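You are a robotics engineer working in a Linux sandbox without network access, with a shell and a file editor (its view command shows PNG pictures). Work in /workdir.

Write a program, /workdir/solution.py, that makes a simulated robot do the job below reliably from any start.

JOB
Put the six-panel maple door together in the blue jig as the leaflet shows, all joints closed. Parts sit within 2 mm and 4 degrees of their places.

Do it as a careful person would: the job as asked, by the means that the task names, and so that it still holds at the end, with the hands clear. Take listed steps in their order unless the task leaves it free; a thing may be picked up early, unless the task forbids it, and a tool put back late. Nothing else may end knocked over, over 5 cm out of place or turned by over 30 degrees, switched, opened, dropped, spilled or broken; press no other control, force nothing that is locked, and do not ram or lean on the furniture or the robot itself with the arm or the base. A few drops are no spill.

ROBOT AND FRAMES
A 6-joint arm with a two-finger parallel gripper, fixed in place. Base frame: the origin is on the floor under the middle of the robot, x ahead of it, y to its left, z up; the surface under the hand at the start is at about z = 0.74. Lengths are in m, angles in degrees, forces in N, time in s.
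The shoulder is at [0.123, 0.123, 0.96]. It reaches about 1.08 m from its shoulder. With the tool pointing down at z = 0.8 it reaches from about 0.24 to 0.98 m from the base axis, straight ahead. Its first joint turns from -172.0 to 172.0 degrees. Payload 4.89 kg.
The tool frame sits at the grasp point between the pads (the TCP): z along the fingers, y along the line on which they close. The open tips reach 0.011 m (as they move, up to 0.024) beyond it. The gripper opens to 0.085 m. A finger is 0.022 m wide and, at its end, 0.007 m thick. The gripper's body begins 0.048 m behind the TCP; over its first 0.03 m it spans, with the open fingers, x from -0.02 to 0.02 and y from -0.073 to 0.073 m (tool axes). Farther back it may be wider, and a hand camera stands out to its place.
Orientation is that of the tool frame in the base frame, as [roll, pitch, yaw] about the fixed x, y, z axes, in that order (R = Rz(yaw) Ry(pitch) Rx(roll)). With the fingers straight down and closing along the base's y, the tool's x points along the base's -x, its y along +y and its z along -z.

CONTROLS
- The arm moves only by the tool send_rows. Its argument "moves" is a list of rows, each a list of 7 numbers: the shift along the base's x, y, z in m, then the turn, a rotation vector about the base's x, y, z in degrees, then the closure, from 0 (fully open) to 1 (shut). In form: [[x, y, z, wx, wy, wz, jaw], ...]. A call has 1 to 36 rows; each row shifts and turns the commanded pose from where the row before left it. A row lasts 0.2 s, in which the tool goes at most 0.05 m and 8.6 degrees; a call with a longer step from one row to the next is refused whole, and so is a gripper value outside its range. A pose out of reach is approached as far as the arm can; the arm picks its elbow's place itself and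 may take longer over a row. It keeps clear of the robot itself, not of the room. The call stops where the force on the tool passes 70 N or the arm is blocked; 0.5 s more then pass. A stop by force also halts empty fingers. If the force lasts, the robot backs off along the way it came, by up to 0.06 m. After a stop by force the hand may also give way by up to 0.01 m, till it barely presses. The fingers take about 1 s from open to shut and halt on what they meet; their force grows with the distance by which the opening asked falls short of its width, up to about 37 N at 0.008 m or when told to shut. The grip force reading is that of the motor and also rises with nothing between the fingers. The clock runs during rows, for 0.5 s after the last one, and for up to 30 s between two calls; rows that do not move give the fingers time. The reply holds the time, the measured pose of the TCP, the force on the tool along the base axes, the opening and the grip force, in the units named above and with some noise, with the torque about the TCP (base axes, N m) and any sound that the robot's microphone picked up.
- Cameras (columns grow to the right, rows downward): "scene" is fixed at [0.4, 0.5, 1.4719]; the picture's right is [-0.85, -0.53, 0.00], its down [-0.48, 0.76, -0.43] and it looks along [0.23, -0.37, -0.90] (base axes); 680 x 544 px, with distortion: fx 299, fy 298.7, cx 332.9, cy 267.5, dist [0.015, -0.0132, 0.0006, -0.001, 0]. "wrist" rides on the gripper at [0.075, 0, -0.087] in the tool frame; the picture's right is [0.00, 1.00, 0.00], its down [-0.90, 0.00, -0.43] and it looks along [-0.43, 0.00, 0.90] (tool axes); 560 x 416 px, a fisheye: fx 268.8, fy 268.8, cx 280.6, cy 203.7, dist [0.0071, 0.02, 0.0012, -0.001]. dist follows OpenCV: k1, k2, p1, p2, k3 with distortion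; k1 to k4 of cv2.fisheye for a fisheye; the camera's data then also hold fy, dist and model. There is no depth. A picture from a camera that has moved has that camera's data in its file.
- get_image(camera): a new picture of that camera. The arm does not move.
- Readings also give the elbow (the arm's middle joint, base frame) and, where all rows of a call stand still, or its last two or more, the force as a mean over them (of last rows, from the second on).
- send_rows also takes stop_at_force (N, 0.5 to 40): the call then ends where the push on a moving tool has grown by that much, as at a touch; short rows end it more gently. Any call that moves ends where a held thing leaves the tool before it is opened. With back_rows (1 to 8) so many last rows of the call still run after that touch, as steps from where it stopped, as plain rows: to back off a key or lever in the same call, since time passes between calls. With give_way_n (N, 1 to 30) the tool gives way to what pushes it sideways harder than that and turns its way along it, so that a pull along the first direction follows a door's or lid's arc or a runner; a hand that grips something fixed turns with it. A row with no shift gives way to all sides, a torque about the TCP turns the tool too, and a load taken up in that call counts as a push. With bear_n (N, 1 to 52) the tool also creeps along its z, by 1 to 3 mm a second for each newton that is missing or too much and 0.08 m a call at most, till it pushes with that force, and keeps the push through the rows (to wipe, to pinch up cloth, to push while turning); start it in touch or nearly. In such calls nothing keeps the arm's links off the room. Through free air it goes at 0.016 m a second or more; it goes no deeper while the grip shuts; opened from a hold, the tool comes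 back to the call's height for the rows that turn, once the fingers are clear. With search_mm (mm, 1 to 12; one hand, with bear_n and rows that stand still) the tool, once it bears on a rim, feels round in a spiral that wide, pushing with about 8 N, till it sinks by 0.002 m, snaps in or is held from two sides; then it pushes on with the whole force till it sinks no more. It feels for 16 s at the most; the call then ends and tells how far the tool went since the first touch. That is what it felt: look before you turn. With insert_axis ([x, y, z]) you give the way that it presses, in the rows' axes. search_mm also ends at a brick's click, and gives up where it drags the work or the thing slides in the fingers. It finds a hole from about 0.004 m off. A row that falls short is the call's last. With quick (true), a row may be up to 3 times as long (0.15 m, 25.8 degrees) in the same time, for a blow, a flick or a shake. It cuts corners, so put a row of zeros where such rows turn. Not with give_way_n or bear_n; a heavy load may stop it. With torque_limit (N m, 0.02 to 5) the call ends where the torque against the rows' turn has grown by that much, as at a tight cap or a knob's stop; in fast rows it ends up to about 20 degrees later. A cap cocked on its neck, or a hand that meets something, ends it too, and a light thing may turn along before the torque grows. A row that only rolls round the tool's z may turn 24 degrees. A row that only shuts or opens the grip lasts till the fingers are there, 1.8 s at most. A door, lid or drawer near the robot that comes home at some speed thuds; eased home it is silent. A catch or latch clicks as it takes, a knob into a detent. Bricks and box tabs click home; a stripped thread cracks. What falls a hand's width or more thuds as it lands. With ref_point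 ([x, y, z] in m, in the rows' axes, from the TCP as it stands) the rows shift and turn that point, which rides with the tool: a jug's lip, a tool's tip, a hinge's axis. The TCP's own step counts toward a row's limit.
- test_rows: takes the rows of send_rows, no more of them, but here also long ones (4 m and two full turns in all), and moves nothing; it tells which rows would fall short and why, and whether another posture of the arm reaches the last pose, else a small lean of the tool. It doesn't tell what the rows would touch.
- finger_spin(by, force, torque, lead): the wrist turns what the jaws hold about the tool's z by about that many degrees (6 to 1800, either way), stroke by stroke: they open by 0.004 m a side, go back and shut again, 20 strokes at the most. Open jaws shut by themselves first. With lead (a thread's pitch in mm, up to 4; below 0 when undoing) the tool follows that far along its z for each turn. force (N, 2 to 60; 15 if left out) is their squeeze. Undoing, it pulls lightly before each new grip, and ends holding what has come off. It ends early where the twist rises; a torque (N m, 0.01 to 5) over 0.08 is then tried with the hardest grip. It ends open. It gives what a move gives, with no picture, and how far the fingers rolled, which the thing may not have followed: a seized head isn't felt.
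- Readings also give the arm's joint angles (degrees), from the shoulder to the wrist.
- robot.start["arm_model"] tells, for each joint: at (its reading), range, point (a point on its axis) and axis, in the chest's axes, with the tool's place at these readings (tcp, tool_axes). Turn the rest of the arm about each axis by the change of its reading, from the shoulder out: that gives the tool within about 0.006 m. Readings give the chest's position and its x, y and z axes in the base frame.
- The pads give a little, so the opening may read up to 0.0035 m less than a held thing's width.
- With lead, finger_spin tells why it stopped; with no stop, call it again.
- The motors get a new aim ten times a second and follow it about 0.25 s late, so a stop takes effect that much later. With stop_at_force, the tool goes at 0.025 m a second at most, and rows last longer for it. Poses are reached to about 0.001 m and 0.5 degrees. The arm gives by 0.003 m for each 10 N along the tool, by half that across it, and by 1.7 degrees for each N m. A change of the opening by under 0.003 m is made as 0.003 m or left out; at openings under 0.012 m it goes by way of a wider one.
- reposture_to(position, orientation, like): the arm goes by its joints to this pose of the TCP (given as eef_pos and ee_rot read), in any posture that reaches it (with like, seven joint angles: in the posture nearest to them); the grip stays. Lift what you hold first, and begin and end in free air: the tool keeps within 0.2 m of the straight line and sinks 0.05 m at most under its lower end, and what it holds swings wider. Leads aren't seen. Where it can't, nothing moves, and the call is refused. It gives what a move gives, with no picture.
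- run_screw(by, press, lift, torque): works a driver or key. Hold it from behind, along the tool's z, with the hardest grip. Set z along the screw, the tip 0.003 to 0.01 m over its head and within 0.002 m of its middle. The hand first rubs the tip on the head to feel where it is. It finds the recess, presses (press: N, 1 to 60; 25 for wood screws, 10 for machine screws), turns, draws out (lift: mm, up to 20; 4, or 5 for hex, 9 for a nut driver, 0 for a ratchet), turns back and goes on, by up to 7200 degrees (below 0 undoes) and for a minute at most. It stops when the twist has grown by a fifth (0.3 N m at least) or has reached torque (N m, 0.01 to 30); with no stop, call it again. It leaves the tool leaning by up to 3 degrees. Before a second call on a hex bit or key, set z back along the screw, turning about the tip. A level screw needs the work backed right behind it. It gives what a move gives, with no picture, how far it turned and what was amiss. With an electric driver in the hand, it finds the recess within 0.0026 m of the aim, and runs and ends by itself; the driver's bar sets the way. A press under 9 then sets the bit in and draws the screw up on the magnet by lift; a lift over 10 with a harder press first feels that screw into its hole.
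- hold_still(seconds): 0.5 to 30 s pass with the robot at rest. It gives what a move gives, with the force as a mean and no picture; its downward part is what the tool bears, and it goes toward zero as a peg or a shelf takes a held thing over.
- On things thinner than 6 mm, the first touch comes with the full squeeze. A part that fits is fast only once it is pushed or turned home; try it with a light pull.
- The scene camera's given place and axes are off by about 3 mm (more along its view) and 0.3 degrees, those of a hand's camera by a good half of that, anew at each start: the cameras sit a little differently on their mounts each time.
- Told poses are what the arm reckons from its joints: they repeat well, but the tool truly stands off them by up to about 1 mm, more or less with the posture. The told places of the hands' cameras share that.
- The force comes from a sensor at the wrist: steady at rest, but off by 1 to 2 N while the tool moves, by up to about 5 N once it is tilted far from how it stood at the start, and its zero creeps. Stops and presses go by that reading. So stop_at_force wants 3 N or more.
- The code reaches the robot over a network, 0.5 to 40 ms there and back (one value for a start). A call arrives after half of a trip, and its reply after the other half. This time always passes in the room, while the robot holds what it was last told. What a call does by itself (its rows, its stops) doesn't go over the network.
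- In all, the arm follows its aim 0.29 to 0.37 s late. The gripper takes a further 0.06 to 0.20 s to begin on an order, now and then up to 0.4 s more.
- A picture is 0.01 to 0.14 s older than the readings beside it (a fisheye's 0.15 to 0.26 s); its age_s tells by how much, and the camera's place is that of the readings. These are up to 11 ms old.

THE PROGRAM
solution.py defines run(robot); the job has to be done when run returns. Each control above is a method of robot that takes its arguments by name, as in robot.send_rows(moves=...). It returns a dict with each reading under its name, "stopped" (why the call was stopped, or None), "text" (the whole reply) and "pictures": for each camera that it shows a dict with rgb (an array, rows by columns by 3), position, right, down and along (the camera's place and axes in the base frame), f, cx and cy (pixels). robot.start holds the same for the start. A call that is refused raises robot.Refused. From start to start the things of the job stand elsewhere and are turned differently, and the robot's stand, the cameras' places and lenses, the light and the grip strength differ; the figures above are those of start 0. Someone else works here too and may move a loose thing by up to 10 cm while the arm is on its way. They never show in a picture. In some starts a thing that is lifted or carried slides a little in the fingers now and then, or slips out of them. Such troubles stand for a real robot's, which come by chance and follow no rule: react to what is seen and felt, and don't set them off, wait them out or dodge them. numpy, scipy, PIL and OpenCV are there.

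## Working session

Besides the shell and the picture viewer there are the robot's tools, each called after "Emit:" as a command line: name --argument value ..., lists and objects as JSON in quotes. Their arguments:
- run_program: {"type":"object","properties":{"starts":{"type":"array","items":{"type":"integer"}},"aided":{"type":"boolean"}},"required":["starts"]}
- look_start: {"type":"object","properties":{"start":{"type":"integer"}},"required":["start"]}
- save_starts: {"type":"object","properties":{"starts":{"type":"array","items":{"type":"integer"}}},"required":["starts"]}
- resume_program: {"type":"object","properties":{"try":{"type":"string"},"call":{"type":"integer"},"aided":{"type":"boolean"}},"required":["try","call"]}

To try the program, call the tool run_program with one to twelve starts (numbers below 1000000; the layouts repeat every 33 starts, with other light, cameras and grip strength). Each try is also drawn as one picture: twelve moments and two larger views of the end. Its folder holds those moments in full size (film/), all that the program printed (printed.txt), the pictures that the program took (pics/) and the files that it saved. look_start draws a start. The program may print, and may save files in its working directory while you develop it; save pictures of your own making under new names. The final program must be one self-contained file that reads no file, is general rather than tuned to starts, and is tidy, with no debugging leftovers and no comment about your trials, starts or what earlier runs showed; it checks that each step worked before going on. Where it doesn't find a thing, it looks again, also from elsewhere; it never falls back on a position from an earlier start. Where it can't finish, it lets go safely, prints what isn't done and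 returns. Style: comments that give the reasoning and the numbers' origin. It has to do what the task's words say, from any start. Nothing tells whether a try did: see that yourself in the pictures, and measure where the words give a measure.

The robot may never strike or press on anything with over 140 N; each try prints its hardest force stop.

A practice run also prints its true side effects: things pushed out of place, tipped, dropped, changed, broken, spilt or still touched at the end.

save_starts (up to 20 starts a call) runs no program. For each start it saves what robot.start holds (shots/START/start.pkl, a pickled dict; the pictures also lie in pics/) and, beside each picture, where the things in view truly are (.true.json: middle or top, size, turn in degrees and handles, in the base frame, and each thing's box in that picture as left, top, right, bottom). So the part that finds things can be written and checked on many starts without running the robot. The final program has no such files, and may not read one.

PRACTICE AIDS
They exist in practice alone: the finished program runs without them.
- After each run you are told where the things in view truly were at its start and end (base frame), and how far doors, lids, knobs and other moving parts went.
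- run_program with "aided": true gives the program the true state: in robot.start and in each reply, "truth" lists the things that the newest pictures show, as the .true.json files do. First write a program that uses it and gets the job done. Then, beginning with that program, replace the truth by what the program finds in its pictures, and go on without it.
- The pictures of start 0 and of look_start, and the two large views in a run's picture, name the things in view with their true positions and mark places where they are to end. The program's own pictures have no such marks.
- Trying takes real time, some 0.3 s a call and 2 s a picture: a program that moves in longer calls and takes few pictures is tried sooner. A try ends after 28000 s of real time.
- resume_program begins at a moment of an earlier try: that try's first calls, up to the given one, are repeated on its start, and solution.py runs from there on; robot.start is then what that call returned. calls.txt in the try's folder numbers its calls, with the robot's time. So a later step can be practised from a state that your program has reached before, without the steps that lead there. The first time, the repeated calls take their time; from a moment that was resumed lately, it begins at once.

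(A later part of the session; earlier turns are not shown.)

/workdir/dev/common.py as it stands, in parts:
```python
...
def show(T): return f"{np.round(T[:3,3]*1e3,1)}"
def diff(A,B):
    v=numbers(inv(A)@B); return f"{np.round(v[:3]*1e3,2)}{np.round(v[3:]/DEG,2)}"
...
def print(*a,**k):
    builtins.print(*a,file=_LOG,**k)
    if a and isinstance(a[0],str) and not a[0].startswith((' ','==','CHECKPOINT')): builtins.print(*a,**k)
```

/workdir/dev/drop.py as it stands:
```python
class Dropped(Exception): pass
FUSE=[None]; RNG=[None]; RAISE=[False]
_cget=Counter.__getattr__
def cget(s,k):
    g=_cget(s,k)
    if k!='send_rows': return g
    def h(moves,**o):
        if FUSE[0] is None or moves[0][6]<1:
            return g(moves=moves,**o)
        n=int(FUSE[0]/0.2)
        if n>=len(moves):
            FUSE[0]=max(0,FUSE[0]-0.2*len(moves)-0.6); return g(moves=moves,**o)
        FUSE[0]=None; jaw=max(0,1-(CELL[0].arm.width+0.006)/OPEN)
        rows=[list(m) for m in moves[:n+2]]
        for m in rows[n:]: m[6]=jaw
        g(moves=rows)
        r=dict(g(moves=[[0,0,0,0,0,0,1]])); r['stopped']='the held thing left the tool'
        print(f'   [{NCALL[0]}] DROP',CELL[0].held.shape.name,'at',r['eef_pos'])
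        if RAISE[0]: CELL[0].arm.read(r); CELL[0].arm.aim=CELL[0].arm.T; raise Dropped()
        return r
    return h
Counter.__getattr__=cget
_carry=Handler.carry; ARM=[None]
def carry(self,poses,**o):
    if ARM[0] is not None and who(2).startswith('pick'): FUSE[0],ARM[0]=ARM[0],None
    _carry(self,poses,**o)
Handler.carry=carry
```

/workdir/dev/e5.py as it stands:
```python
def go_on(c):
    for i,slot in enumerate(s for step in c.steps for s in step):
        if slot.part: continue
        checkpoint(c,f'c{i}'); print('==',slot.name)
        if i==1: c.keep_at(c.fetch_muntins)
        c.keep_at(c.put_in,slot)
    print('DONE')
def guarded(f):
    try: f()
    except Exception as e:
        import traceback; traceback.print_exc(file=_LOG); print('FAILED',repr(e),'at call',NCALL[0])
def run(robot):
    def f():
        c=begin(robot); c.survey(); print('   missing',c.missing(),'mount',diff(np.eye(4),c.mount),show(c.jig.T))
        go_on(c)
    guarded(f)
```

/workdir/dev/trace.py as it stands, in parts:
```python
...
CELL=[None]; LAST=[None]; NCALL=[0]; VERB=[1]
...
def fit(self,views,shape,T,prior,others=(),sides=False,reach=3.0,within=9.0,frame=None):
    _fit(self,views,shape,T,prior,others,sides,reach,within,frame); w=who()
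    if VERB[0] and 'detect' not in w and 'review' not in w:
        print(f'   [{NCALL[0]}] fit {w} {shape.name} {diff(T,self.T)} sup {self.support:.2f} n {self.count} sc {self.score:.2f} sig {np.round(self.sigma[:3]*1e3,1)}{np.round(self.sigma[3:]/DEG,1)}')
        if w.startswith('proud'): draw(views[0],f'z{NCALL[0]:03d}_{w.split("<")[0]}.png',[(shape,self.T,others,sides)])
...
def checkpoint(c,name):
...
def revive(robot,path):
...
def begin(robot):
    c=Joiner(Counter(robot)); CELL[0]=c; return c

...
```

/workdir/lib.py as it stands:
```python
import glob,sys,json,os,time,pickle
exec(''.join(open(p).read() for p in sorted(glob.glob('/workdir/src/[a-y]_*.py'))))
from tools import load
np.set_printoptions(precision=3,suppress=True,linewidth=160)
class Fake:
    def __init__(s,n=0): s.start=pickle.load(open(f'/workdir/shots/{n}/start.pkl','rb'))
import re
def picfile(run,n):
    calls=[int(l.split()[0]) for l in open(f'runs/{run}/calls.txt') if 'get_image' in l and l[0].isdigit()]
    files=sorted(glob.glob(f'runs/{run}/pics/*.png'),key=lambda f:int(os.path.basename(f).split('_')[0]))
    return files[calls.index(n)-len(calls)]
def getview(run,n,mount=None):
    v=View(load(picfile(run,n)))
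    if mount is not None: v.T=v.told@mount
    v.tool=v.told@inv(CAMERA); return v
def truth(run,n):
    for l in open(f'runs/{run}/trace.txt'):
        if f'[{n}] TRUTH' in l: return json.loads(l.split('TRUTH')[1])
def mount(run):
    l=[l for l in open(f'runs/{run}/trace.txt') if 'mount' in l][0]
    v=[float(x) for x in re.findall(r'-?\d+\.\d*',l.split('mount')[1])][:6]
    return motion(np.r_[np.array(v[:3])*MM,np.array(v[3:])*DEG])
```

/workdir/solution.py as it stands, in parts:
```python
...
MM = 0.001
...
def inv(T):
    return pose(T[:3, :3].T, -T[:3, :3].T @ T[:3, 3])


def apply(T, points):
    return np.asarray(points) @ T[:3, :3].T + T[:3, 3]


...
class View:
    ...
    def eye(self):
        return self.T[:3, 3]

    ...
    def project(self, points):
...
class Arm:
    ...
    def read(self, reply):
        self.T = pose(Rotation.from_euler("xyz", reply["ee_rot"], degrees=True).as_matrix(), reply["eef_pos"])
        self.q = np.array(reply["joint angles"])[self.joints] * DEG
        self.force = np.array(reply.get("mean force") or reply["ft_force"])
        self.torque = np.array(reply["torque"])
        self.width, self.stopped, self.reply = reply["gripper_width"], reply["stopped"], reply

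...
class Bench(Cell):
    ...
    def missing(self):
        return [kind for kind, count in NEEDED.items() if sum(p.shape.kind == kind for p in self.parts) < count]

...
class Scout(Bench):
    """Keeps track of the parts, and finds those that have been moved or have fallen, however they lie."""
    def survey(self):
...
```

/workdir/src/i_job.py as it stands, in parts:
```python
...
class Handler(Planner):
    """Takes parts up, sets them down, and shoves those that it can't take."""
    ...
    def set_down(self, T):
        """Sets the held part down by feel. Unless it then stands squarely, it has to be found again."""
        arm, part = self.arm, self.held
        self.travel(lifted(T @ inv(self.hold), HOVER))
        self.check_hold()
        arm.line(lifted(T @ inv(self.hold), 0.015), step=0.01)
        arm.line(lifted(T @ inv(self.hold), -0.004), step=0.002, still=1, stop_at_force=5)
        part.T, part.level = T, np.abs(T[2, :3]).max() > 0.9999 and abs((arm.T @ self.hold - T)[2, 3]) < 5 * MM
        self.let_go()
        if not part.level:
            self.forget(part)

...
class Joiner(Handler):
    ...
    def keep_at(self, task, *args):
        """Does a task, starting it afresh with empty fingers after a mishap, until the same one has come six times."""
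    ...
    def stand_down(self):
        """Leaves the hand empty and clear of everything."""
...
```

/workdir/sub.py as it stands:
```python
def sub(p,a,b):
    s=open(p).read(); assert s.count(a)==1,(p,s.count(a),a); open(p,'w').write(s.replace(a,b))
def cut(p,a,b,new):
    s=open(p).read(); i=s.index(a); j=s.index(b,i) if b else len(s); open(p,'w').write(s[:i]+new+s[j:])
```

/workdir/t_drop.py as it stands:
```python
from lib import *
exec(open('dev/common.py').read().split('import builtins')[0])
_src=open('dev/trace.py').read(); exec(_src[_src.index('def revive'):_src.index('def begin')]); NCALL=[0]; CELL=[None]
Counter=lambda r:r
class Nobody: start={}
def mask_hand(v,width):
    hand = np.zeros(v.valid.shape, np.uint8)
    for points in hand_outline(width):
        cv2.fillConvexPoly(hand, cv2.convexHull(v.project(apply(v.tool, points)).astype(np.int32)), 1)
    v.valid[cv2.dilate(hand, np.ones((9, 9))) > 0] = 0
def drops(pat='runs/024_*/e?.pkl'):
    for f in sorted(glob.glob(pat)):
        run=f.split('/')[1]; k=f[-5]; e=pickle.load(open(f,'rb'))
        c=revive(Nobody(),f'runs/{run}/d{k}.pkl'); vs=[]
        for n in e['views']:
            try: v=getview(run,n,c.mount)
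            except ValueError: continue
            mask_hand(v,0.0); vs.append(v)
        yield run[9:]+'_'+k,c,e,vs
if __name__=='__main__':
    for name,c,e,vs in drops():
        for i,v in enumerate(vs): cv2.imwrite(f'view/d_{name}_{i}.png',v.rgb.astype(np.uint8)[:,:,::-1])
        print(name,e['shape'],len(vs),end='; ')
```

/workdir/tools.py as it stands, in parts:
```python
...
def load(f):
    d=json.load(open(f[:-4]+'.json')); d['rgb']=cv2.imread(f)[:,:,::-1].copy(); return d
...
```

```bash
cd /workdir && python3 - <<'EOF'
from sub import *
sub('src/i_job.py','''        part.T, part.level = T, np.abs(T[2, :3]).max() > 0.9999 and abs((arm.T @ self.hold - T)[2, 3]) < 5 * MM
''','''        part.T, part.strayed = T, True
        part.level = np.abs(T[2, :3]).max() > 0.9999 and abs((arm.T @ self.hold - T)[2, 3]) < 5 * MM
''')
sub('dev/trace.py',"if VERB[0] and 'detect' not in w and 'review' not in w:","if VERB[0] and not any(k in w for k in ('detect','review','judged')):")
open('dev/trace.py','a').write('''
_loc=Scout.locate
def wire(im,v,shape,T,col):
    for box in shape.hull:
        cs=np.array(list(itertools.product(*box)))
        for i,j in itertools.combinations(range(8),2):
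            if (cs[i]!=cs[j]).sum()==1:
                uv=v.project(apply(T,np.linspace(cs[i],cs[j],8))); cv2.polylines(im,[np.round(uv*16).astype(np.int32)],False,col,1,cv2.LINE_AA,4)
def door(c,T): return f"{np.round(apply(inv(c.jig.T),T[:3,3])*1e3)} up {np.round(T[2,:3],2)}"
def locate(self,views,spots):
    checkpoint(self,f'l{NCALL[0]:03d}')
    pickle.dump(([({k:x for k,x in v.__dict__.items() if k not in ('rgb','smooth')},v.rgb.astype(np.uint8)) for v in views],spots,LAST[0].get('truth')),open(f'v{NCALL[0]:03d}.pkl','wb'))
    t0=time.process_time(); p=_loc(self,views,spots); s=''
    ims=[np.clip(v.rgb[:,:,::-1]*1.15,0,255).astype(np.uint8).copy() for v in views]
    if p:
        ts=[t for t in LAST[0].get('truth',[]) if t['name'].split()[-1]==p.shape.kind]
        if ts: t=min(ts,key=lambda t:np.linalg.norm(np.array(t['centre'])-p.T[:3,3])); s=f"err {np.round((p.T[:3,3]-t['centre'])*1e3,1)} tilt {t['tilt']}"
        for im,v in zip(ims,views): wire(im,v,p.shape,p.T,(0,255,0))
    while len(ims)<6: ims.append(0*ims[0])
    cv2.imwrite(f'z{NCALL[0]:03d}_locate.png',np.vstack([np.hstack(ims[:3]),np.hstack(ims[3:6])]))
    print(f'  [{NCALL[0]}] LOCATE',self.missing(),len(views),'views at',np.round(apply(inv(self.jig.T),spots.mean(0))*1e3),'->',p and f"{p.shape.kind} {door(self,p.T)} {'level' if p.level else ''} {s}",f'{time.process_time()-t0:.0f}s')
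    return p
Scout.locate=locate
def logged(cls,name,text,after=None):
    f=getattr(cls,name)
    def wrap(self,*a,**k):
        t0=time.process_time(); print(f'  [{NCALL[0]}] >{name}',text(self,*a,**k)); r=f(self,*a,**k)
        if after: print(f'  [{NCALL[0]}] <{name}',after(self,r),f'{time.process_time()-t0:.0f}s')
        return r
    setattr(cls,name,wrap)
logged(Handler,'pick',lambda c,p:f"{p.part.shape.name} {door(c,p.part.T)} cost {p.cost:.1f} open {p.opening*1e3:.0f} tool z {np.round((inv(c.jig.T)@p.part.T@p.grip)[:3,2],2)} y {np.round((inv(c.jig.T)@p.part.T@p.grip)[:3,1],2)}")
logged(Handler,'set_down',lambda c,T:door(c,T))
logged(Handler,'move_over',lambda c,p,*a:f"{p.shape.name} {door(c,p.T)}",lambda c,r:r)
logged(Handler,'shove',lambda c,p:f"{p.shape.name} {door(c,p.T)}")
logged(Planner,'plan_shove',lambda c,p,s:s,lambda c,r:r and (door(c,r[0]),np.round(c.jig.T[:3,:3].T@r[1]*1e3),r[2]))
logged(Cell,'forget',lambda c,p:p.shape.name) if hasattr(Cell,'forget') else logged(Bench,'forget',lambda c,p:f'{p.shape.name} {door(c,p.T)}')
logged(Joiner,'proud',lambda c,s:s.name,lambda c,r:r if r is None else np.round(r*1e3,1))
logged(Joiner,'press',lambda c,s,e:s.name,lambda c,r:round(r*1e3,1))
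logged(Joiner,'deepest',lambda c,s,g:'',lambda c,r:round(r*1e3,1))
''')
open('dev/e5.py','w').write('''def go_on(c):
    for i,slot in enumerate(s for step in c.steps for s in step):
        if slot.part: continue
        checkpoint(c,f'c{i}'); print('==',i,slot.name); STEP[0]=i
        if i==1: c.keep_at(c.fetch_muntins)
        c.keep_at(c.put_in,slot)
    c.stand_down()
    print('DONE')
STEP=[0]
def guarded(f):
    try: f()
    except Exception as e:
        import traceback; traceback.print_exc(file=_LOG); print('FAILED',repr(e),'at call',NCALL[0])
        if isinstance(e,Trouble): CELL[0].stand_down()
def run(robot):
    def f():
        c=begin(robot); c.survey(); print('   missing',c.missing(),'mount',diff(np.eye(4),c.mount),show(c.jig.T))
        go_on(c)
    guarded(f)
''')
open('dev/e8.py','w').write('''# emulated slips at chosen steps
_pick8=Handler.pick; PLAN=[None]
def pick8(self,plan):
    if PLAN[0] is None:
        rng=np.random.default_rng(int(abs(self.jig.T[:2,3].sum())*1e6))
        PLAN[0]={int(i):rng.uniform(0.6,8.0) for i in CHOOSE(rng)}; print('  SLIPS',PLAN[0])
    ARM[0]=PLAN[0].pop(STEP[0],None)
    _pick8(self,plan)
Handler.pick=pick8
CHOOSE=lambda rng:[rng.integers(1,5),rng.choice([5,6,7,11,12,13]),rng.choice([8,9,10,14,14])]
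_lower8=Joiner.lower
def lower8(self,*a):
    FUSE[0]=None; return _lower8(self,*a)
Joiner.lower=lower8
_lg8=Handler.let_go
def lg8(self):
    FUSE[0]=None; _lg8(self)
Handler.let_go=lg8
''')
EOF
sed -i "s/who(2).startswith('pick')/'pick' in who(2)/" dev/drop.py
python3 build.py e5 drop e8 && python3 - <<'EOF'
# smoke test: import and undefined names
import ast,builtins
src=open('/workdir/solution.py').read(); t=ast.parse(src)
names={n.id for n in ast.walk(t) if isinstance(n,ast.Name) and isinstance(n.ctx,ast.Load)}
defs={n.id for n in ast.walk(t) if isinstance(n,ast.Name) and not isinstance(n.ctx,ast.Load)}|{n.name for n in ast.walk(t) if isinstance(n,(ast.FunctionDef,ast.ClassDef))}|{a.arg for a in ast.walk(t) if isinstance(a,ast.arg)}|{(a.asname or a.name).split('.')[0] for a in ast.walk(t) if isinstance(a,ast.alias)}|{h.name for h in ast.walk(t) if isinstance(h,ast.ExceptHandler)}
print(names-defs-set(dir(builtins)))
attrs={n.attr for n in ast.walk(t) if isinstance(n,ast.Attribute) and isinstance(n.value,ast.Name) and n.value.id in('self','slot','part','arm','plan') and isinstance(n.ctx,ast.Load)}
st={n.attr for n in ast.walk(t) if isinstance(n,ast.Attribute) and not isinstance(n.ctx,ast.Load)}|defs
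print(attrs-st)
EOF
cd /tmp && python3 -c "exec(open('/workdir/solution.py').read())" && echo ok
```

```text
2209 lines
set()
set()
ok
```

Emit:
run_program --starts '[66,67,68,69,70,71,72,73,76,77,78,80]' --aided true

```text
start 66: the program ran to its end; ended at 1320 s after 673 calls; force stops 0; side effects: none; picture: runs/025_start66/film.png
truly, at the start (base frame, m): maple stile middle [0.65, 0.19, 0.762], turned -87.0 degrees; maple stile middle [0.52, 0.194, 0.762], turned -92.0 degrees; end rail middle [0.508, 0.56, 0.749], turned 3.0 degrees; middle rail middle [0.626, 0.596, 0.749], turned 2.0 degrees; middle rail middle [0.702, 0.578, 0.749], turned 0.0 degrees; end rail middle [0.774, 0.563, 0.749], turned -2.0 degrees; door panel middle [0.533, -0.215, 0.79], turned -90.0 degrees; door panel middle [0.573, -0.215, 0.79], turned -90.0 degrees; door panel middle [0.613, -0.215, 0.79], turned -90.0 degrees; door panel middle [0.653, -0.216, 0.79], turned -90.0 degrees; door panel middle [0.693, -0.216, 0.79], turned -90.0 degrees; door panel middle [0.733, -0.216, 0.79], turned -90.0 degrees; maple muntin middle [0.937, -0.146, 0.755], turned -32.0 degrees; maple muntin middle [0.589, -0.344, 0.755], turned 2.0 degrees; maple muntin middle [0.761, -0.356, 0.755], turned 37.0 degrees
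truly, at the end (base frame, m): maple stile middle [0.74, 0.15, 0.774], turned -90.0 degrees; maple stile middle [0.643, 0.171, 0.762], turned -92.0 degrees; end rail middle [0.74, 0.368, 0.877], turned -90.0 degrees; middle rail middle [0.739, 0.223, 0.877], turned 90.0 degrees; middle rail middle [0.74, 0.078, 0.877], turned 90.0 degrees; end rail middle [0.74, -0.067, 0.877], turned 90.0 degrees; door panel middle [0.739, 0.296, 0.924], turned -90.0 degrees; door panel middle [0.739, 0.151, 0.924], turned -90.0 degrees; door panel middle [0.74, 0.006, 0.924], turned -90.0 degrees; door panel middle [0.739, 0.295, 0.829], turned -90.0 degrees; door panel middle [0.74, 0.15, 0.829], turned -90.0 degrees; door panel middle [0.74, 0.005, 0.829], turned -90.0 degrees; maple muntin middle [0.74, 0.005, 0.876], turned -90.0 degrees; maple muntin middle [0.74, 0.295, 0.876], turned 90.0 degrees; maple muntin middle [0.739, 0.15, 0.876], turned 90.0 degrees
the part has slipped out of the fingers; trying again
the part has slipped out of the fingers; trying again
the part has slipped out of the fingers; trying again
the part has slipped out of the fingers; trying again
the part has slipped out of the fingers; trying again
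FAILED AttributeError("'NoneType' object has no attribute 'shape'") at call 673

start 67: the program ran to its end; ended at 1417 s after 711 calls; force stops 0; side effects: none; picture: runs/025_start67/film.png
truly, at the start (base frame, m): maple stile middle [0.656, 0.145, 0.762], turned 95.0 degrees; maple stile middle [0.556, 0.14, 0.762], turned -88.0 degrees; end rail middle [0.585, 0.595, 0.749], turned -8.0 degrees; middle rail middle [0.675, 0.593, 0.749], turned -2.0 degrees; middle rail middle [0.745, 0.565, 0.749], turned 0.0 degrees; end rail middle [0.826, 0.596, 0.749], turned -12.0 degrees; door panel middle [0.576, -0.2, 0.79], turned -101.0 degrees; door panel middle [0.615, -0.208, 0.79], turned -101.0 degrees; door panel middle [0.654, -0.215, 0.79], turned -101.0 degrees; door panel middle [0.693, -0.223, 0.79], turned -101.0 degrees; door panel middle [0.733, -0.23, 0.79], turned -101.0 degrees; door panel middle [0.772, -0.238, 0.79], turned -101.0 degrees; maple muntin middle [0.976, 0.016, 0.755], turned 66.0 degrees; maple muntin middle [0.65, -0.379, 0.755], turned -124.0 degrees; maple muntin middle [0.939, -0.284, 0.755], turned 130.0 degrees
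truly, at the end (base frame, m): maple stile middle [0.79, 0.151, 0.774], turned 90.0 degrees; maple stile middle [0.79, 0.151, 0.979], turned -90.0 degrees; end rail middle [0.789, 0.368, 0.877], turned -90.0 degrees; middle rail middle [0.79, 0.223, 0.877], turned 90.0 degrees; middle rail middle [0.789, 0.078, 0.877], turned 90.0 degrees; end rail middle [0.79, -0.067, 0.877], turned 90.0 degrees; door panel middle [0.79, 0.296, 0.924], turned -90.0 degrees; door panel middle [0.789, 0.151, 0.924], turned -90.0 degrees; door panel middle [0.79, 0.006, 0.924], turned -90.0 degrees; door panel middle [0.789, 0.296, 0.829], turned -90.0 degrees; door panel middle [0.79, 0.151, 0.829], turned -90.0 degrees; door panel middle [0.789, 0.006, 0.829], turned 90.0 degrees; maple muntin middle [0.789, 0.151, 0.876], turned -90.0 degrees; maple muntin middle [0.79, 0.296, 0.876], turned -90.0 degrees; maple muntin middle [0.789, 0.006, 0.876], turned 90.0 degrees
the part has slipped out of the fingers; trying again
the part has slipped out of the fingers; trying again
the part has slipped out of the fingers; trying again
the part has slipped out of the fingers; trying again
the part has slipped out of the fingers; trying again
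DONE

start 68: the program ran to its end; ended at 1282 s after 684 calls; force stops 0; side effects: none; picture: runs/025_start68/film.png
truly, at the start (base frame, m): maple stile middle [0.653, 0.191, 0.762], turned -91.0 degrees; maple stile middle [0.559, 0.229, 0.762], turned -86.0 degrees; end rail middle [0.556, 0.701, 0.749], turned 4.0 degrees; middle rail middle [0.646, 0.65, 0.749], turned 10.0 degrees; middle rail middle [0.75, 0.648, 0.749], turned 5.0 degrees; end rail middle [0.847, 0.685, 0.749], turned -9.0 degrees; door panel middle [0.565, -0.12, 0.79], turned -98.0 degrees; door panel middle [0.605, -0.125, 0.79], turned -98.0 degrees; door panel middle [0.645, -0.13, 0.79], turned -98.0 degrees; door panel middle [0.684, -0.135, 0.79], turned -98.0 degrees; door panel middle [0.724, -0.14, 0.79], turned -98.0 degrees; door panel middle [0.764, -0.146, 0.79], turned -98.0 degrees; maple muntin middle [0.625, -0.294, 0.755], turned 59.0 degrees; maple muntin middle [0.846, -0.251, 0.755], turned 171.0 degrees; maple muntin middle [1.074, 0.141, 0.755], turned 150.0 degrees; panel holder middle [0.664, -0.133, 0.752], turned -98.0 degrees
truly, at the end (base frame, m): maple stile middle [0.79, 0.251, 0.774], turned -90.0 degrees; maple stile middle [0.789, 0.251, 0.979], turned -90.0 degrees; end rail middle [0.789, 0.468, 0.877], turned -90.0 degrees; middle rail middle [0.789, 0.323, 0.877], turned 90.0 degrees; middle rail middle [0.789, 0.178, 0.877], turned 90.0 degrees; end rail middle [0.79, 0.033, 0.877], turned 90.0 degrees; door panel middle [0.789, 0.397, 0.924], turned -90.0 degrees; door panel middle [0.789, 0.251, 0.924], turned -90.0 degrees; door panel middle [0.789, 0.107, 0.924], turned -90.0 degrees; door panel middle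 [0.79, 0.395, 0.829], turned -90.0 degrees; door panel middle [0.79, 0.251, 0.829], turned -90.0 degrees; door panel middle [0.789, 0.106, 0.829], turned -90.0 degrees; maple muntin middle [0.789, 0.396, 0.876], turned 90.0 degrees; maple muntin middle [0.789, 0.251, 0.876], turned 90.0 degrees; maple muntin middle [0.789, 0.106, 0.876], turned 90.0 degrees
the part has slipped out of the fingers; trying again
the part has slipped out of the fingers; trying again
the part has slipped out of the fingers; trying again
DONE

start 69: the program ran to its end; ended at 542 s after 238 calls; force stops 0; side effects: none; picture: runs/025_start69/film.png
truly, at the start (base frame, m): maple stile middle [0.671, 0.239, 0.762], turned -90.0 degrees; maple stile middle [0.605, 0.302, 0.762], turned -83.0 degrees; end rail middle [0.584, 0.704, 0.749], turned -11.0 degrees; middle rail middle [0.671, 0.665, 0.749], turned 2.0 degrees; middle rail middle [0.742, 0.687, 0.749], turned -4.0 degrees; end rail middle [0.838, 0.656, 0.749], turned 14.0 degrees; door panel middle [0.607, -0.078, 0.79], turned -103.0 degrees; door panel middle [0.646, -0.087, 0.79], turned -103.0 degrees; door panel middle [0.685, -0.096, 0.79], turned -103.0 degrees; door panel middle [0.724, -0.105, 0.79], turned -103.0 degrees; door panel middle [0.763, -0.114, 0.79], turned -103.0 degrees; door panel middle [0.802, -0.123, 0.79], turned -103.0 degrees; maple muntin middle [0.997, 0.129, 0.755], turned -14.0 degrees; maple muntin middle [0.583, -0.286, 0.755], turned 136.0 degrees; maple muntin middle [0.82, -0.298, 0.755], turned 49.0 degrees
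truly, at the end (base frame, m): maple stile middle [0.79, 0.25, 0.774], turned -90.0 degrees; maple stile middle [0.605, 0.302, 0.762], turned -83.0 degrees; end rail middle [0.789, 0.033, 0.877], turned 90.0 degrees; middle rail middle [0.79, 0.323, 0.877], turned 90.0 degrees; middle rail middle [0.79, 0.178, 0.877], turned 90.0 degrees; end rail middle [0.838, 0.656, 0.749], turned 14.0 degrees; door panel middle [0.607, -0.078, 0.79], turned -103.0 degrees; door panel middle [0.646, -0.087, 0.79], turned -103.0 degrees; door panel middle [0.685, -0.096, 0.79], turned -103.0 degrees; door panel middle [0.724, -0.105, 0.79], turned -103.0 degrees; door panel middle [0.763, -0.114, 0.79], turned -103.0 degrees; door panel middle [0.802, -0.123, 0.79], turned -103.0 degrees; maple muntin middle [0.614, -0.224, 0.755], turned -44.0 degrees; maple muntin middle [0.583, -0.286, 0.755], turned 136.0 degrees; maple muntin middle [0.82, -0.298, 0.755], turned 49.0 degrees; frame leaflet middle [1.006, 0.631, 0.873], turned -91.0 degrees
the hand can't get at a rail; trying again
the hand can't get at a rail; trying again
the hand can't get at a rail; trying again
the hand can't get at a rail; trying again
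the hand can't get at a rail; trying again
FAILED Trouble("the hand can't get at a rail") at call 237

start 70: the program ran to its end; ended at 1325 s after 709 calls; force stops 0; side effects: none; picture: runs/025_start70/film.png
truly, at the start (base frame, m): maple stile middle [0.539, 0.159, 0.762], turned -93.0 degrees; maple stile middle [0.474, 0.153, 0.762], turned -87.0 degrees; end rail middle [0.475, 0.552, 0.749], turned 7.0 degrees; middle rail middle [0.563, 0.54, 0.749], turned -8.0 degrees; middle rail middle [0.641, 0.567, 0.749], turned 1.0 degrees; end rail middle [0.721, 0.555, 0.749], turned 8.0 degrees; door panel middle [0.49, -0.202, 0.79], turned -105.0 degrees; door panel middle [0.529, -0.212, 0.79], turned -105.0 degrees; door panel middle [0.568, -0.222, 0.79], turned -105.0 degrees; door panel middle [0.606, -0.232, 0.79], turned -105.0 degrees; door panel middle [0.645, -0.242, 0.79], turned -105.0 degrees; door panel middle [0.684, -0.252, 0.79], turned -105.0 degrees; maple muntin middle [0.872, -0.153, 0.755], turned -121.0 degrees; maple muntin middle [0.61, -0.398, 0.755], turned -165.0 degrees; maple muntin middle [0.72, -0.436, 0.755], turned -72.0 degrees
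truly, at the end (base frame, m): maple stile middle [0.69, 0.15, 0.774], turned -90.0 degrees; maple stile middle [0.69, 0.15, 0.979], turned -90.0 degrees; end rail middle [0.69, 0.368, 0.877], turned -90.0 degrees; middle rail middle [0.69, 0.223, 0.877], turned 90.0 degrees; middle rail middle [0.69, 0.078, 0.877], turned 90.0 degrees; end rail middle [0.69, -0.067, 0.877], turned 90.0 degrees; door panel middle [0.69, 0.296, 0.924], turned -90.0 degrees; door panel middle [0.69, 0.151, 0.924], turned -90.0 degrees; door panel middle [0.69, 0.006, 0.924], turned -90.0 degrees; door panel middle [0.69, 0.295, 0.829], turned -90.0 degrees; door panel middle [0.69, 0.151, 0.829], turned -90.0 degrees; door panel middle [0.69, 0.006, 0.829], turned -90.0 degrees; maple muntin middle [0.69, 0.006, 0.876], turned 90.0 degrees; maple muntin middle [0.69, 0.296, 0.876], turned -90.0 degrees; maple muntin middle [0.69, 0.151, 0.876], turned -90.0 degrees
the part has slipped out of the fingers; trying again
the part has slipped out of the fingers; trying again
the part has slipped out of the fingers; trying again
the part has slipped out of the fingers; trying again
the part has slipped out of the fingers; trying again
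DONE

start 71: the program ran to its end; ended at 1207 s after 637 calls; force stops 0; side effects: none; picture: runs/025_start71/film.png
truly, at the start (base frame, m): maple stile middle [0.655, 0.277, 0.762], turned 90.0 degrees; maple stile middle [0.587, 0.24, 0.762], turned -82.0 degrees; end rail middle [0.584, 0.685, 0.749], turned 5.0 degrees; middle rail middle [0.672, 0.647, 0.749], turned -7.0 degrees; middle rail middle [0.762, 0.669, 0.749], turned -5.0 degrees; end rail middle [0.85, 0.69, 0.749], turned -5.0 degrees; door panel middle [0.565, -0.113, 0.79], turned -87.0 degrees; door panel middle [0.605, -0.11, 0.79], turned -87.0 degrees; door panel middle [0.645, -0.108, 0.79], turned -87.0 degrees; door panel middle [0.685, -0.106, 0.79], turned -87.0 degrees; door panel middle [0.725, -0.103, 0.79], turned -87.0 degrees; door panel middle [0.765, -0.101, 0.79], turned -87.0 degrees; maple muntin middle [0.94, 0.063, 0.755], turned 155.0 degrees; maple muntin middle [0.615, -0.245, 0.755], turned -103.0 degrees; maple muntin middle [0.829, -0.29, 0.755], turned 134.0 degrees; panel holder middle [0.665, -0.107, 0.752], turned -87.0 degrees
truly, at the end (base frame, m): maple stile middle [0.79, 0.251, 0.774], turned 90.0 degrees; maple stile middle [0.79, 0.251, 0.979], turned -90.0 degrees; end rail middle [0.79, 0.468, 0.877], turned -90.0 degrees; middle rail middle [0.79, 0.323, 0.877], turned 90.0 degrees; middle rail middle [0.79, 0.178, 0.877], turned 90.0 degrees; end rail middle [0.79, 0.033, 0.877], turned 90.0 degrees; door panel middle [0.79, 0.395, 0.924], turned -90.0 degrees; door panel middle [0.79, 0.251, 0.924], turned -90.0 degrees; door panel middle [0.79, 0.106, 0.924], turned -90.0 degrees; door panel middle [0.79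, 0.395, 0.829], turned -90.0 degrees; door panel middle [0.79, 0.251, 0.829], turned -90.0 degrees; door panel middle [0.79, 0.106, 0.829], turned -90.0 degrees; maple muntin middle [0.79, 0.106, 0.876], turned 90.0 degrees; maple muntin middle [0.79, 0.395, 0.876], turned -90.0 degrees; maple muntin middle [0.79, 0.25, 0.876], turned 90.0 degrees
the part has slipped out of the fingers; trying again
the part has slipped out of the fingers; trying again
the part has slipped out of the fingers; trying again
DONE

start 72: the program ran to its end; ended at 3949 s after 1316 calls; force stops 0; side effects: frame stile on the floor; picture: runs/025_start72/film.png
truly, at the start (base frame, m): maple stile middle [0.576, 0.148, 0.762], turned 79.0 degrees; maple stile middle [0.445, 0.119, 0.762], turned -88.0 degrees; end rail middle [0.474, 0.512, 0.749], turned 2.0 degrees; middle rail middle [0.568, 0.53, 0.749], turned 2.0 degrees; middle rail middle [0.641, 0.507, 0.749], turned 2.0 degrees; end rail middle [0.723, 0.546, 0.749], turned -10.0 degrees; door panel middle [0.516, -0.21, 0.79], turned -118.0 degrees; door panel middle [0.551, -0.229, 0.79], turned -118.0 degrees; door panel middle [0.586, -0.248, 0.79], turned -118.0 degrees; door panel middle [0.622, -0.267, 0.79], turned -118.0 degrees; door panel middle [0.657, -0.286, 0.79], turned -118.0 degrees; door panel middle [0.692, -0.304, 0.79], turned -118.0 degrees; maple muntin middle [0.889, -0.095, 0.755], turned 75.0 degrees; maple muntin middle [0.923, -0.228, 0.755], turned -179.0 degrees; maple muntin middle [0.794, -0.432, 0.755], turned 164.0 degrees; frame leaflet middle [0.911, 0.366, 0.873], turned -95.0 degrees
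truly, at the end (base frame, m): maple stile middle [0.69, 0.1, 0.774], turned 90.0 degrees; maple stile middle [0.28, -0.053, 0.009], turned -117.0 degrees; end rail middle [0.69, 0.318, 0.877], turned -89.0 degrees; middle rail middle [0.69, 0.173, 0.877], turned -91.0 degrees; middle rail middle [0.69, 0.028, 0.877], turned 90.0 degrees; end rail middle [0.69, -0.117, 0.877], turned 90.0 degrees; door panel middle [0.691, 0.245, 0.924], turned 90.0 degrees; door panel middle [0.69, 0.101, 0.924], turned -90.0 degrees; door panel middle [0.69, -0.044, 0.924], turned -90.0 degrees; door panel middle [0.69, 0.246, 0.829], turned -90.0 degrees; door panel middle [0.69, 0.1, 0.829], turned -90.0 degrees; door panel middle [0.69, -0.044, 0.829], turned -90.0 degrees; maple muntin middle [0.69, 0.246, 0.876], turned 90.0 degrees; maple muntin middle [0.69, -0.044, 0.876], turned -90.0 degrees; maple muntin middle [0.69, 0.1, 0.876], turned 90.0 degrees; frame leaflet middle [0.911, 0.366, 0.873], turned -95.0 degrees
the part has slipped out of the fingers; trying again
the part has slipped out of the fingers; trying again
the part has slipped out of the fingers; trying again
the part has slipped out of the fingers; trying again
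the part has slipped out of the fingers; trying again
a panel is not where it was; trying again
the part has slipped out of the fingers; trying again
a stile is not where it was; trying again
no stile is to be seen; trying again
no stile is to be seen; trying again
no stile is to be seen; trying again
no stile is to be seen; trying again
no stile is to be seen; trying again
FAILED Trouble('no stile is to be seen') at call 1315

start 73: the program ran to its end; ended at 1889 s after 1023 calls; force stops 0; side effects: none; picture: runs/025_start73/film.png
truly, at the start (base frame, m): maple stile middle [0.598, 0.185, 0.762], turned -86.0 degrees; maple stile middle [0.523, 0.2, 0.762], turned -95.0 degrees; end rail middle [0.517, 0.641, 0.749], turned -6.0 degrees; middle rail middle [0.616, 0.603, 0.749], turned -10.0 degrees; middle rail middle [0.709, 0.602, 0.749], turned -4.0 degrees; end rail middle [0.79, 0.654, 0.749], turned 3.0 degrees; door panel middle [0.589, -0.217, 0.79], turned -89.0 degrees; door panel middle [0.629, -0.216, 0.79], turned -89.0 degrees; door panel middle [0.669, -0.215, 0.79], turned -89.0 degrees; door panel middle [0.709, -0.214, 0.79], turned -89.0 degrees; door panel middle [0.749, -0.213, 0.79], turned -89.0 degrees; door panel middle [0.789, -0.212, 0.79], turned -89.0 degrees; maple muntin middle [0.959, 0.058, 0.755], turned -23.0 degrees; maple muntin middle [0.836, -0.364, 0.755], turned -47.0 degrees; maple muntin middle [0.938, -0.099, 0.755], turned -151.0 degrees; panel holder middle [0.689, -0.214, 0.752], turned -89.0 degrees
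truly, at the end (base frame, m): maple stile middle [0.74, 0.2, 0.774], turned -90.0 degrees; maple stile middle [0.739, 0.2, 0.979], turned 90.0 degrees; end rail middle [0.739, 0.418, 0.877], turned -90.0 degrees; middle rail middle [0.739, 0.273, 0.877], turned 90.0 degrees; middle rail middle [0.739, 0.128, 0.877], turned 90.0 degrees; end rail middle [0.74, -0.018, 0.877], turned 90.0 degrees; door panel middle [0.739, 0.345, 0.924], turned -90.0 degrees; door panel middle [0.74, 0.2, 0.924], turned -90.0 degrees; door panel middle [0.74, 0.054, 0.924], turned -90.0 degrees; door panel middle [0.74, 0.345, 0.829], turned -90.0 degrees; door panel middle [0.739, 0.2, 0.829], turned -90.0 degrees; door panel middle [0.74, 0.055, 0.829], turned -90.0 degrees; maple muntin middle [0.74, 0.055, 0.876], turned -90.0 degrees; maple muntin middle [0.739, 0.345, 0.876], turned -90.0 degrees; maple muntin middle [0.739, 0.2, 0.876], turned 90.0 degrees
the part has slipped out of the fingers; trying again
the part has slipped out of the fingers; trying again
the part has slipped out of the fingers; trying again
the upper panel doesn't go in; trying again
the upper panel doesn't go in; trying again
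a stile is not where it was; trying again
DONE

start 76: the program ran to its end; ended at 3350 s after 1100 calls; force stops 0; side effects: none; picture: runs/025_start76/film.png
truly, at the start (base frame, m): maple stile middle [0.646, 0.227, 0.762], turned 84.0 degrees; maple stile middle [0.554, 0.212, 0.762], turned -96.0 degrees; end rail middle [0.525, 0.628, 0.749], turned -7.0 degrees; middle rail middle [0.61, 0.679, 0.749], turned -6.0 degrees; middle rail middle [0.685, 0.692, 0.749], turned -3.0 degrees; end rail middle [0.766, 0.707, 0.749], turned 1.0 degrees; door panel middle [0.544, -0.15, 0.79], turned -93.0 degrees; door panel middle [0.584, -0.152, 0.79], turned -93.0 degrees; door panel middle [0.624, -0.154, 0.79], turned -93.0 degrees; door panel middle [0.664, -0.156, 0.79], turned -93.0 degrees; door panel middle [0.704, -0.157, 0.79], turned -93.0 degrees; door panel middle [0.744, -0.159, 0.79], turned -93.0 degrees; maple muntin middle [0.968, -0.037, 0.755], turned -168.0 degrees; maple muntin middle [0.581, -0.311, 0.755], turned 136.0 degrees; maple muntin middle [0.811, -0.286, 0.755], turned 31.0 degrees
truly, at the end (base frame, m): maple stile middle [0.74, 0.25, 0.774], turned 90.0 degrees; maple stile middle [0.74, 0.25, 0.979], turned -90.0 degrees; end rail middle [0.741, 0.467, 0.877], turned -90.0 degrees; middle rail middle [0.741, 0.322, 0.877], turned 90.0 degrees; middle rail middle [0.74, 0.177, 0.877], turned 90.0 degrees; end rail middle [0.741, 0.032, 0.877], turned 90.0 degrees; door panel middle [0.741, 0.395, 0.924], turned -90.0 degrees; door panel middle [0.74, 0.25, 0.924], turned -90.0 degrees; door panel middle [0.74, 0.105, 0.924], turned -90.0 degrees; door panel middle [0.74, 0.395, 0.829],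 turned -90.0 degrees; door panel middle [0.74, 0.25, 0.829], turned -90.0 degrees; door panel middle [0.74, 0.105, 0.829], turned -90.0 degrees; maple muntin middle [0.74, 0.105, 0.876], turned -90.0 degrees; maple muntin middle [0.74, 0.395, 0.876], turned 90.0 degrees; maple muntin middle [0.74, 0.25, 0.876], turned 90.0 degrees
the part has slipped out of the fingers; trying again
the part has slipped out of the fingers; trying again
the part has slipped out of the fingers; trying again
the hand can't get at a stile; trying again
the hand can't get at a stile; trying again
a stile is not where it was; trying again
a stile is not where it was; trying again
a stile is not where it was; trying again
the hand can't get at a stile; trying again
a stile is not where it was; trying again
a stile is not where it was; trying again
a stile could not be gripped; trying again
FAILED Trouble('a stile is not where it was') at call 1099

start 77: the program ran to its end; ended at 2603 s after 1546 calls; force stops 1, the hardest at 70 N; side effects: frame muntin is still touched; picture: runs/025_start77/film.png
truly, at the start (base frame, m): maple stile middle [0.682, 0.187, 0.762], turned -85.0 degrees; maple stile middle [0.584, 0.184, 0.762], turned -97.0 degrees; end rail middle [0.565, 0.62, 0.749], turned 2.0 degrees; middle rail middle [0.675, 0.612, 0.749], turned -3.0 degrees; middle rail middle [0.745, 0.6, 0.749], turned 1.0 degrees; end rail middle [0.823, 0.601, 0.749], turned -2.0 degrees; door panel middle [0.572, -0.224, 0.79], turned -79.0 degrees; door panel middle [0.611, -0.217, 0.79], turned -79.0 degrees; door panel middle [0.65, -0.209, 0.79], turned -79.0 degrees; door panel middle [0.69, -0.201, 0.79], turned -79.0 degrees; door panel middle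 [0.729, -0.193, 0.79], turned -79.0 degrees; door panel middle [0.768, -0.186, 0.79], turned -79.0 degrees; maple muntin middle [0.937, -0.152, 0.755], turned 87.0 degrees; maple muntin middle [0.71, -0.405, 0.755], turned 171.0 degrees; maple muntin middle [0.958, 0.122, 0.755], turned -83.0 degrees
truly, at the end (base frame, m): maple stile middle [0.79, 0.2, 0.774], turned -90.0 degrees; maple stile middle [0.602, 0.187, 0.762], turned -97.0 degrees; end rail middle [0.79, 0.418, 0.877], turned -90.0 degrees; middle rail middle [0.79, 0.273, 0.877], turned 90.0 degrees; middle rail middle [0.79, 0.128, 0.877], turned 91.0 degrees; end rail middle [0.79, -0.017, 0.877], turned 90.0 degrees; door panel middle [0.572, -0.224, 0.79], turned -79.0 degrees; door panel middle [0.611, -0.217, 0.79], turned -79.0 degrees; door panel middle [0.651, -0.209, 0.79], turned -79.0 degrees; door panel middle [0.79, 0.346, 0.829], turned -90.0 degrees; door panel middle [0.79, 0.201, 0.829], turned -90.0 degrees; door panel middle [0.79, 0.055, 0.829], turned -90.0 degrees; maple muntin middle [0.713, 0.196, 1.019], turned 119.0 degrees; maple muntin middle [0.71, -0.405, 0.755], turned 171.0 degrees; maple muntin middle [0.79, 0.055, 0.876], turned -90.0 degrees; frame leaflet middle [0.974, 0.468, 0.873], turned -89.0 degrees
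the part has slipped out of the fingers; trying again
the part has slipped out of the fingers; trying again
the arm was stopped: stopped in row 15: the force on the tool passed its limit at 70 N (the readings are from after the stop); the commanded pose is now the measured one; trying again
the muntin doesn't go in; trying again
the muntin doesn't go in; trying again
the muntin doesn't go in; trying again
the muntin doesn't go in; trying again
the muntin doesn't go in; trying again
FAILED Trouble("the muntin doesn't go in") at call 1542

start 78: the program ran to its end; ended at 930 s after 356 calls; force stops 0; side effects: none; picture: runs/025_start78/film.png
truly, at the start (base frame, m): maple stile middle [0.62, 0.199, 0.762], turned -86.0 degrees; maple stile middle [0.536, 0.197, 0.762], turned -86.0 degrees; end rail middle [0.536, 0.601, 0.749], turned 3.0 degrees; middle rail middle [0.614, 0.614, 0.749], turned -6.0 degrees; middle rail middle [0.709, 0.601, 0.749], turned -12.0 degrees; end rail middle [0.815, 0.638, 0.749], turned -12.0 degrees; door panel middle [0.511, -0.123, 0.79], turned -105.0 degrees; door panel middle [0.549, -0.133, 0.79], turned -105.0 degrees; door panel middle [0.588, -0.143, 0.79], turned -105.0 degrees; door panel middle [0.627, -0.153, 0.79], turned -105.0 degrees; door panel middle [0.665, -0.163, 0.79], turned -105.0 degrees; door panel middle [0.704, -0.174, 0.79], turned -105.0 degrees; maple muntin middle [0.917, -0.01, 0.755], turned 164.0 degrees; maple muntin middle [0.789, -0.304, 0.755], turned 55.0 degrees; maple muntin middle [0.656, -0.267, 0.755], turned 4.0 degrees; panel holder middle [0.607, -0.148, 0.752], turned -105.0 degrees
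truly, at the end (base frame, m): maple stile middle [0.74, 0.2, 0.774], turned -90.0 degrees; maple stile middle [0.536, 0.197, 0.762], turned -86.0 degrees; end rail middle [0.74, 0.418, 0.877], turned -90.0 degrees; middle rail middle [0.74, 0.273, 0.877], turned 90.0 degrees; middle rail middle [0.74, 0.128, 0.877], turned 90.0 degrees; end rail middle [0.74, -0.017, 0.877], turned 90.0 degrees; door panel middle [0.511, -0.123, 0.79], turned -105.0 degrees; door panel middle [0.549, -0.133, 0.79], turned -105.0 degrees; door panel middle [0.588, -0.143, 0.79], turned -105.0 degrees; door panel middle [0.627, -0.153, 0.79], turned -105.0 degrees; door panel middle [0.665, -0.163, 0.79], turned -105.0 degrees; door panel middle [0.719, 0.119, 0.811], turned -3.0 degrees; maple muntin middle [0.917, -0.01, 0.755], turned 164.0 degrees; maple muntin middle [0.789, -0.304, 0.755], turned 55.0 degrees; maple muntin middle [0.641, 0.026, 0.755], turned 86.0 degrees; panel holder middle [0.607, -0.148, 0.752], turned -105.0 degrees
the part has slipped out of the fingers; trying again
a rail is not where it was; trying again
the part has slipped out of the fingers; trying again
the part has slipped out of the fingers; trying again
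the hand can't get at a panel; trying again
the hand can't get at a panel; trying again
the hand can't get at a panel; trying again
the hand can't get at a panel; trying again
the hand can't get at a panel; trying again
FAILED Trouble("the hand can't get at a panel") at call 355

start 80: the program ran to its end; ended at 1421 s after 621 calls; force stops 0; side effects: none; picture: runs/025_start80/film.png
truly, at the start (base frame, m): maple stile middle [0.68, 0.139, 0.762], turned 90.0 degrees; maple stile middle [0.585, 0.173, 0.762], turned -99.0 degrees; end rail middle [0.592, 0.581, 0.749], turned -3.0 degrees; middle rail middle [0.672, 0.502, 0.749], turned 1.0 degrees; middle rail middle [0.76, 0.582, 0.749], turned -1.0 degrees; end rail middle [0.858, 0.609, 0.749], turned -19.0 degrees; door panel middle [0.581, -0.221, 0.79], turned -107.0 degrees; door panel middle [0.619, -0.233, 0.79], turned -107.0 degrees; door panel middle [0.657, -0.245, 0.79], turned -107.0 degrees; door panel middle [0.696, -0.257, 0.79], turned -107.0 degrees; door panel middle [0.734, -0.268, 0.79], turned -107.0 degrees; door panel middle [0.772, -0.28, 0.79], turned -107.0 degrees; maple muntin middle [0.901, 0.102, 0.755], turned 30.0 degrees; maple muntin middle [0.727, -0.437, 0.755], turned -42.0 degrees; maple muntin middle [0.969, -0.196, 0.755], turned -104.0 degrees; panel holder middle [0.677, -0.251, 0.752], turned -107.0 degrees
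truly, at the end (base frame, m): maple stile middle [0.79, 0.15, 0.774], turned 90.0 degrees; maple stile middle [0.585, 0.173, 0.762], turned -99.0 degrees; end rail middle [0.79, 0.368, 0.877], turned -90.0 degrees; middle rail middle [0.79, 0.223, 0.877], turned 90.0 degrees; middle rail middle [0.79, 0.077, 0.877], turned 90.0 degrees; end rail middle [0.79, -0.068, 0.877], turned 90.0 degrees; door panel middle [0.769, 0.122, 0.794], turned 91.0 degrees; door panel middle [0.79, 0.151, 0.924], turned -90.0 degrees; door panel middle [0.79, 0.005, 0.924], turned -90.0 degrees; door panel middle [0.79, 0.295, 0.829], turned -90.0 degrees; door panel middle [0.79, 0.151, 0.829], turned -90.0 degrees; door panel middle [0.79, 0.004, 0.829], turned -90.0 degrees; maple muntin middle [0.79, 0.149, 0.876], turned -90.0 degrees; maple muntin middle [0.789, 0.295, 0.876], turned -90.0 degrees; maple muntin middle [0.79, 0.005, 0.876], turned -90.0 degrees
the part has slipped out of the fingers; trying again
the part has slipped out of the fingers; trying again
the part has slipped out of the fingers; trying again
the hand can't get at a panel; trying again
the hand can't get at a panel; trying again
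the hand can't get at a panel; trying again
the hand can't get at a panel; trying again
the hand can't get at a panel; trying again
FAILED Trouble("the hand can't get at a panel") at call 620
```

```bash
cd /workdir && cat > ev.sh <<'EOF'
#!/bin/bash
# usage: ev.sh RUN [FROM [TO]] : the main events of a run
sed -n "/${2:-SLIPS}/,/${3:-DONE}/p" runs/$1/trace.txt | grep -E "^==|^[a-zA-Z]|^  \[|DROP|^  [A-Z]|left the tool|^  File" | grep -vE "CHECKPOINT|>proud|>deepest|>plan_shove|TEXT" | sed -E 's/ +/ /g; s/\. / /g; s/\.\]/]/g; s/\[ /[/g; s/; trying again//' | cut -c1-200
EOF
chmod +x ev.sh; ./ev.sh 025_start66 "== 14"; ./ev.sh 025_start69 "== 4" | head -20
```

```text
== 14 top stile
 [659] >pick stile [44 221 22] up [0 0 -1] cost 0.0 open 37 tool z [-0 -0 -1] y [-0.04 -1 0 ]
the part has slipped out of the fingers
 [671] >forget stile [10 48 283] up [-0 0 -1]
Traceback (most recent call last):
 File "solution.py", line 2152, in guarded
 File "solution.py", line 2159, in f
 File "solution.py", line 2147, in go_on
 File "solution.py", line 1929, in keep_at
 File "solution.py", line 1686, in put_back
 File "solution.py", line 860, in withdraw
 File "solution.py", line 2027, in send
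 File "solution.py", line 682, in send
 File "solution.py", line 2180, in h
 print(f' [{NCALL[0]}] DROP',CELL[0].held.shape.name,'at',r['eef_pos'])
AttributeError: 'NoneType' object has no attribute 'shape'
FAILED AttributeError("'NoneType' object has no attribute 'shape'") at call 673
== 4 left end rail
 [216] >move_over middle rail [406 -48 10] up [0 1 0]
 [216] <move_over False 2s
 [216] >shove middle rail [406 -48 10] up [0 1 0]
 [216] <plan_shove None 0s
 [216] >forget middle rail [406 -48 10] up [0 1 0]
the hand can't get at a rail
 [220] LOCATE ['rail'] 2 views at [480 -34 0] -> rail [406 -48 10] up [0 -1 0] level err [0 0.2 0.2] tilt 90 12s
 [220] >move_over middle rail [406 -48 10] up [0 -1 0]
 [220] <move_over False 1s
 [220] >shove middle rail [406 -48 10] up [0 -1 0]
 [220] <plan_shove None 0s
 [220] >forget middle rail [406 -48 10] up [0 -1 0]
the hand can't get at a rail
 [225] LOCATE ['rail'] 2 views at [480 -33 0] -> rail [406 -48 10] up [0 1 -0] level err [-0.2 0.3 0.2] tilt 90 11s
 [225] >move_over middle rail [406 -48 10] up [0 1 -0]
 [225] <move_over False 1s
 [225] >shove middle rail [406 -48 10] up [0 1 -0]
 [225] <plan_shove None 0s
 [225] >forget middle rail [406 -48 10] up [0 1 -0]
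```

```bash
cd /workdir && cat > t_ck.py <<'EOF'
from t_drop import *
from t_stray import wire,S
def ck(run,name): return revive(Nobody(),f'runs/{run}/{name}.pkl')
def door(c,T): return f"{np.round(apply(inv(c.jig.T),T[:3,3])*1e3)} up {np.round(T[2,:3],2)}"
def corners(b): return b[:3]+np.array(list(itertools.product((-1,1),repeat=3)))*b[3:6]@b[6:].reshape(3,3)
def wblocks(im,v,bs,col):
    for b in bs:
        cs=corners(b); sg=np.array(list(itertools.product((-1,1),repeat=3)))
        for i,j in itertools.combinations(range(8),2):
            if (sg[i]!=sg[j]).sum()==1:
                uv=v.project(np.linspace(cs[i],cs[j],12)); cv2.polylines(im,[np.round(uv*16).astype(np.int32)],False,col,1,cv2.LINE_AA,4)
def lviews(run,n):
    vs,spots,tr=pickle.load(open(f'runs/{run}/v{n:03d}.pkl','rb')); out=[]
    for d,rgb in vs:
        v=object.__new__(View); v.__dict__.update(d); v.rgb=rgb.astype(np.float32); v.smooth=cv2.GaussianBlur(v.rgb,(0,0),0.6); out.append(v)
    return out,spots,tr
def bgr(v): return np.clip(v.rgb[:,:,::-1]*1.15,0,255).astype(np.uint8).copy()
EOF
python3 - <<'EOF'
from t_ck import *
c=ck('025_start69','c4'); vs,_,_=lviews('025_start69',220)
for w in c.white: print(np.round(apply(inv(c.jig.T),corners(w[0]))*1e3))
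ims=[]
for v in vs:
    im=bgr(v); wblocks(im,v,np.vstack(c.white),(0,0,255)); ims.append(im)
cv2.imwrite('view/a.png',np.hstack(ims))
EOF
ls runs/025_start69/pics | head -20
```

```text
[[ 280. -190.    0.]
 [ 280. -190.  140.]
 [ 280.  -30.    0.]
 [ 280.  -30.  140.]
 [ 430. -190.    0.]
 [ 430. -190.  140.]
 [ 430.  -30.    0.]
 [ 430.  -30.  140.]]
[[ 150. -299.  -85.]
 [ 146. -434.  205.]
 [ 155. -113.    2.]
 [ 151. -248.  292.]
 [ 660. -314.  -85.]
 [ 656. -449.  205.]
 [ 665. -128.    2.]
 [ 661. -263.  292.]]
[[-670. -415.    0.]
 [-670. -415.  140.]
 [-670. -255.    0.]
 [-670. -255.  140.]
 [-520. -415.    0.]
 [-520. -415.  140.]
 [-520. -255.    0.]
 [-520. -255.  140.]]
000_scene.json
000_scene.png
000_wrist.json
000_wrist.png
002_wrist.json
002_wrist.png
005_wrist.json
005_wrist.png
007_wrist.json
007_wrist.png
010_wrist.json
010_wrist.png
012_wrist.json
012_wrist.png
016_wrist.json
016_wrist.png
020_wrist.json
020_wrist.png
022_wrist.json
022_wrist.png
```

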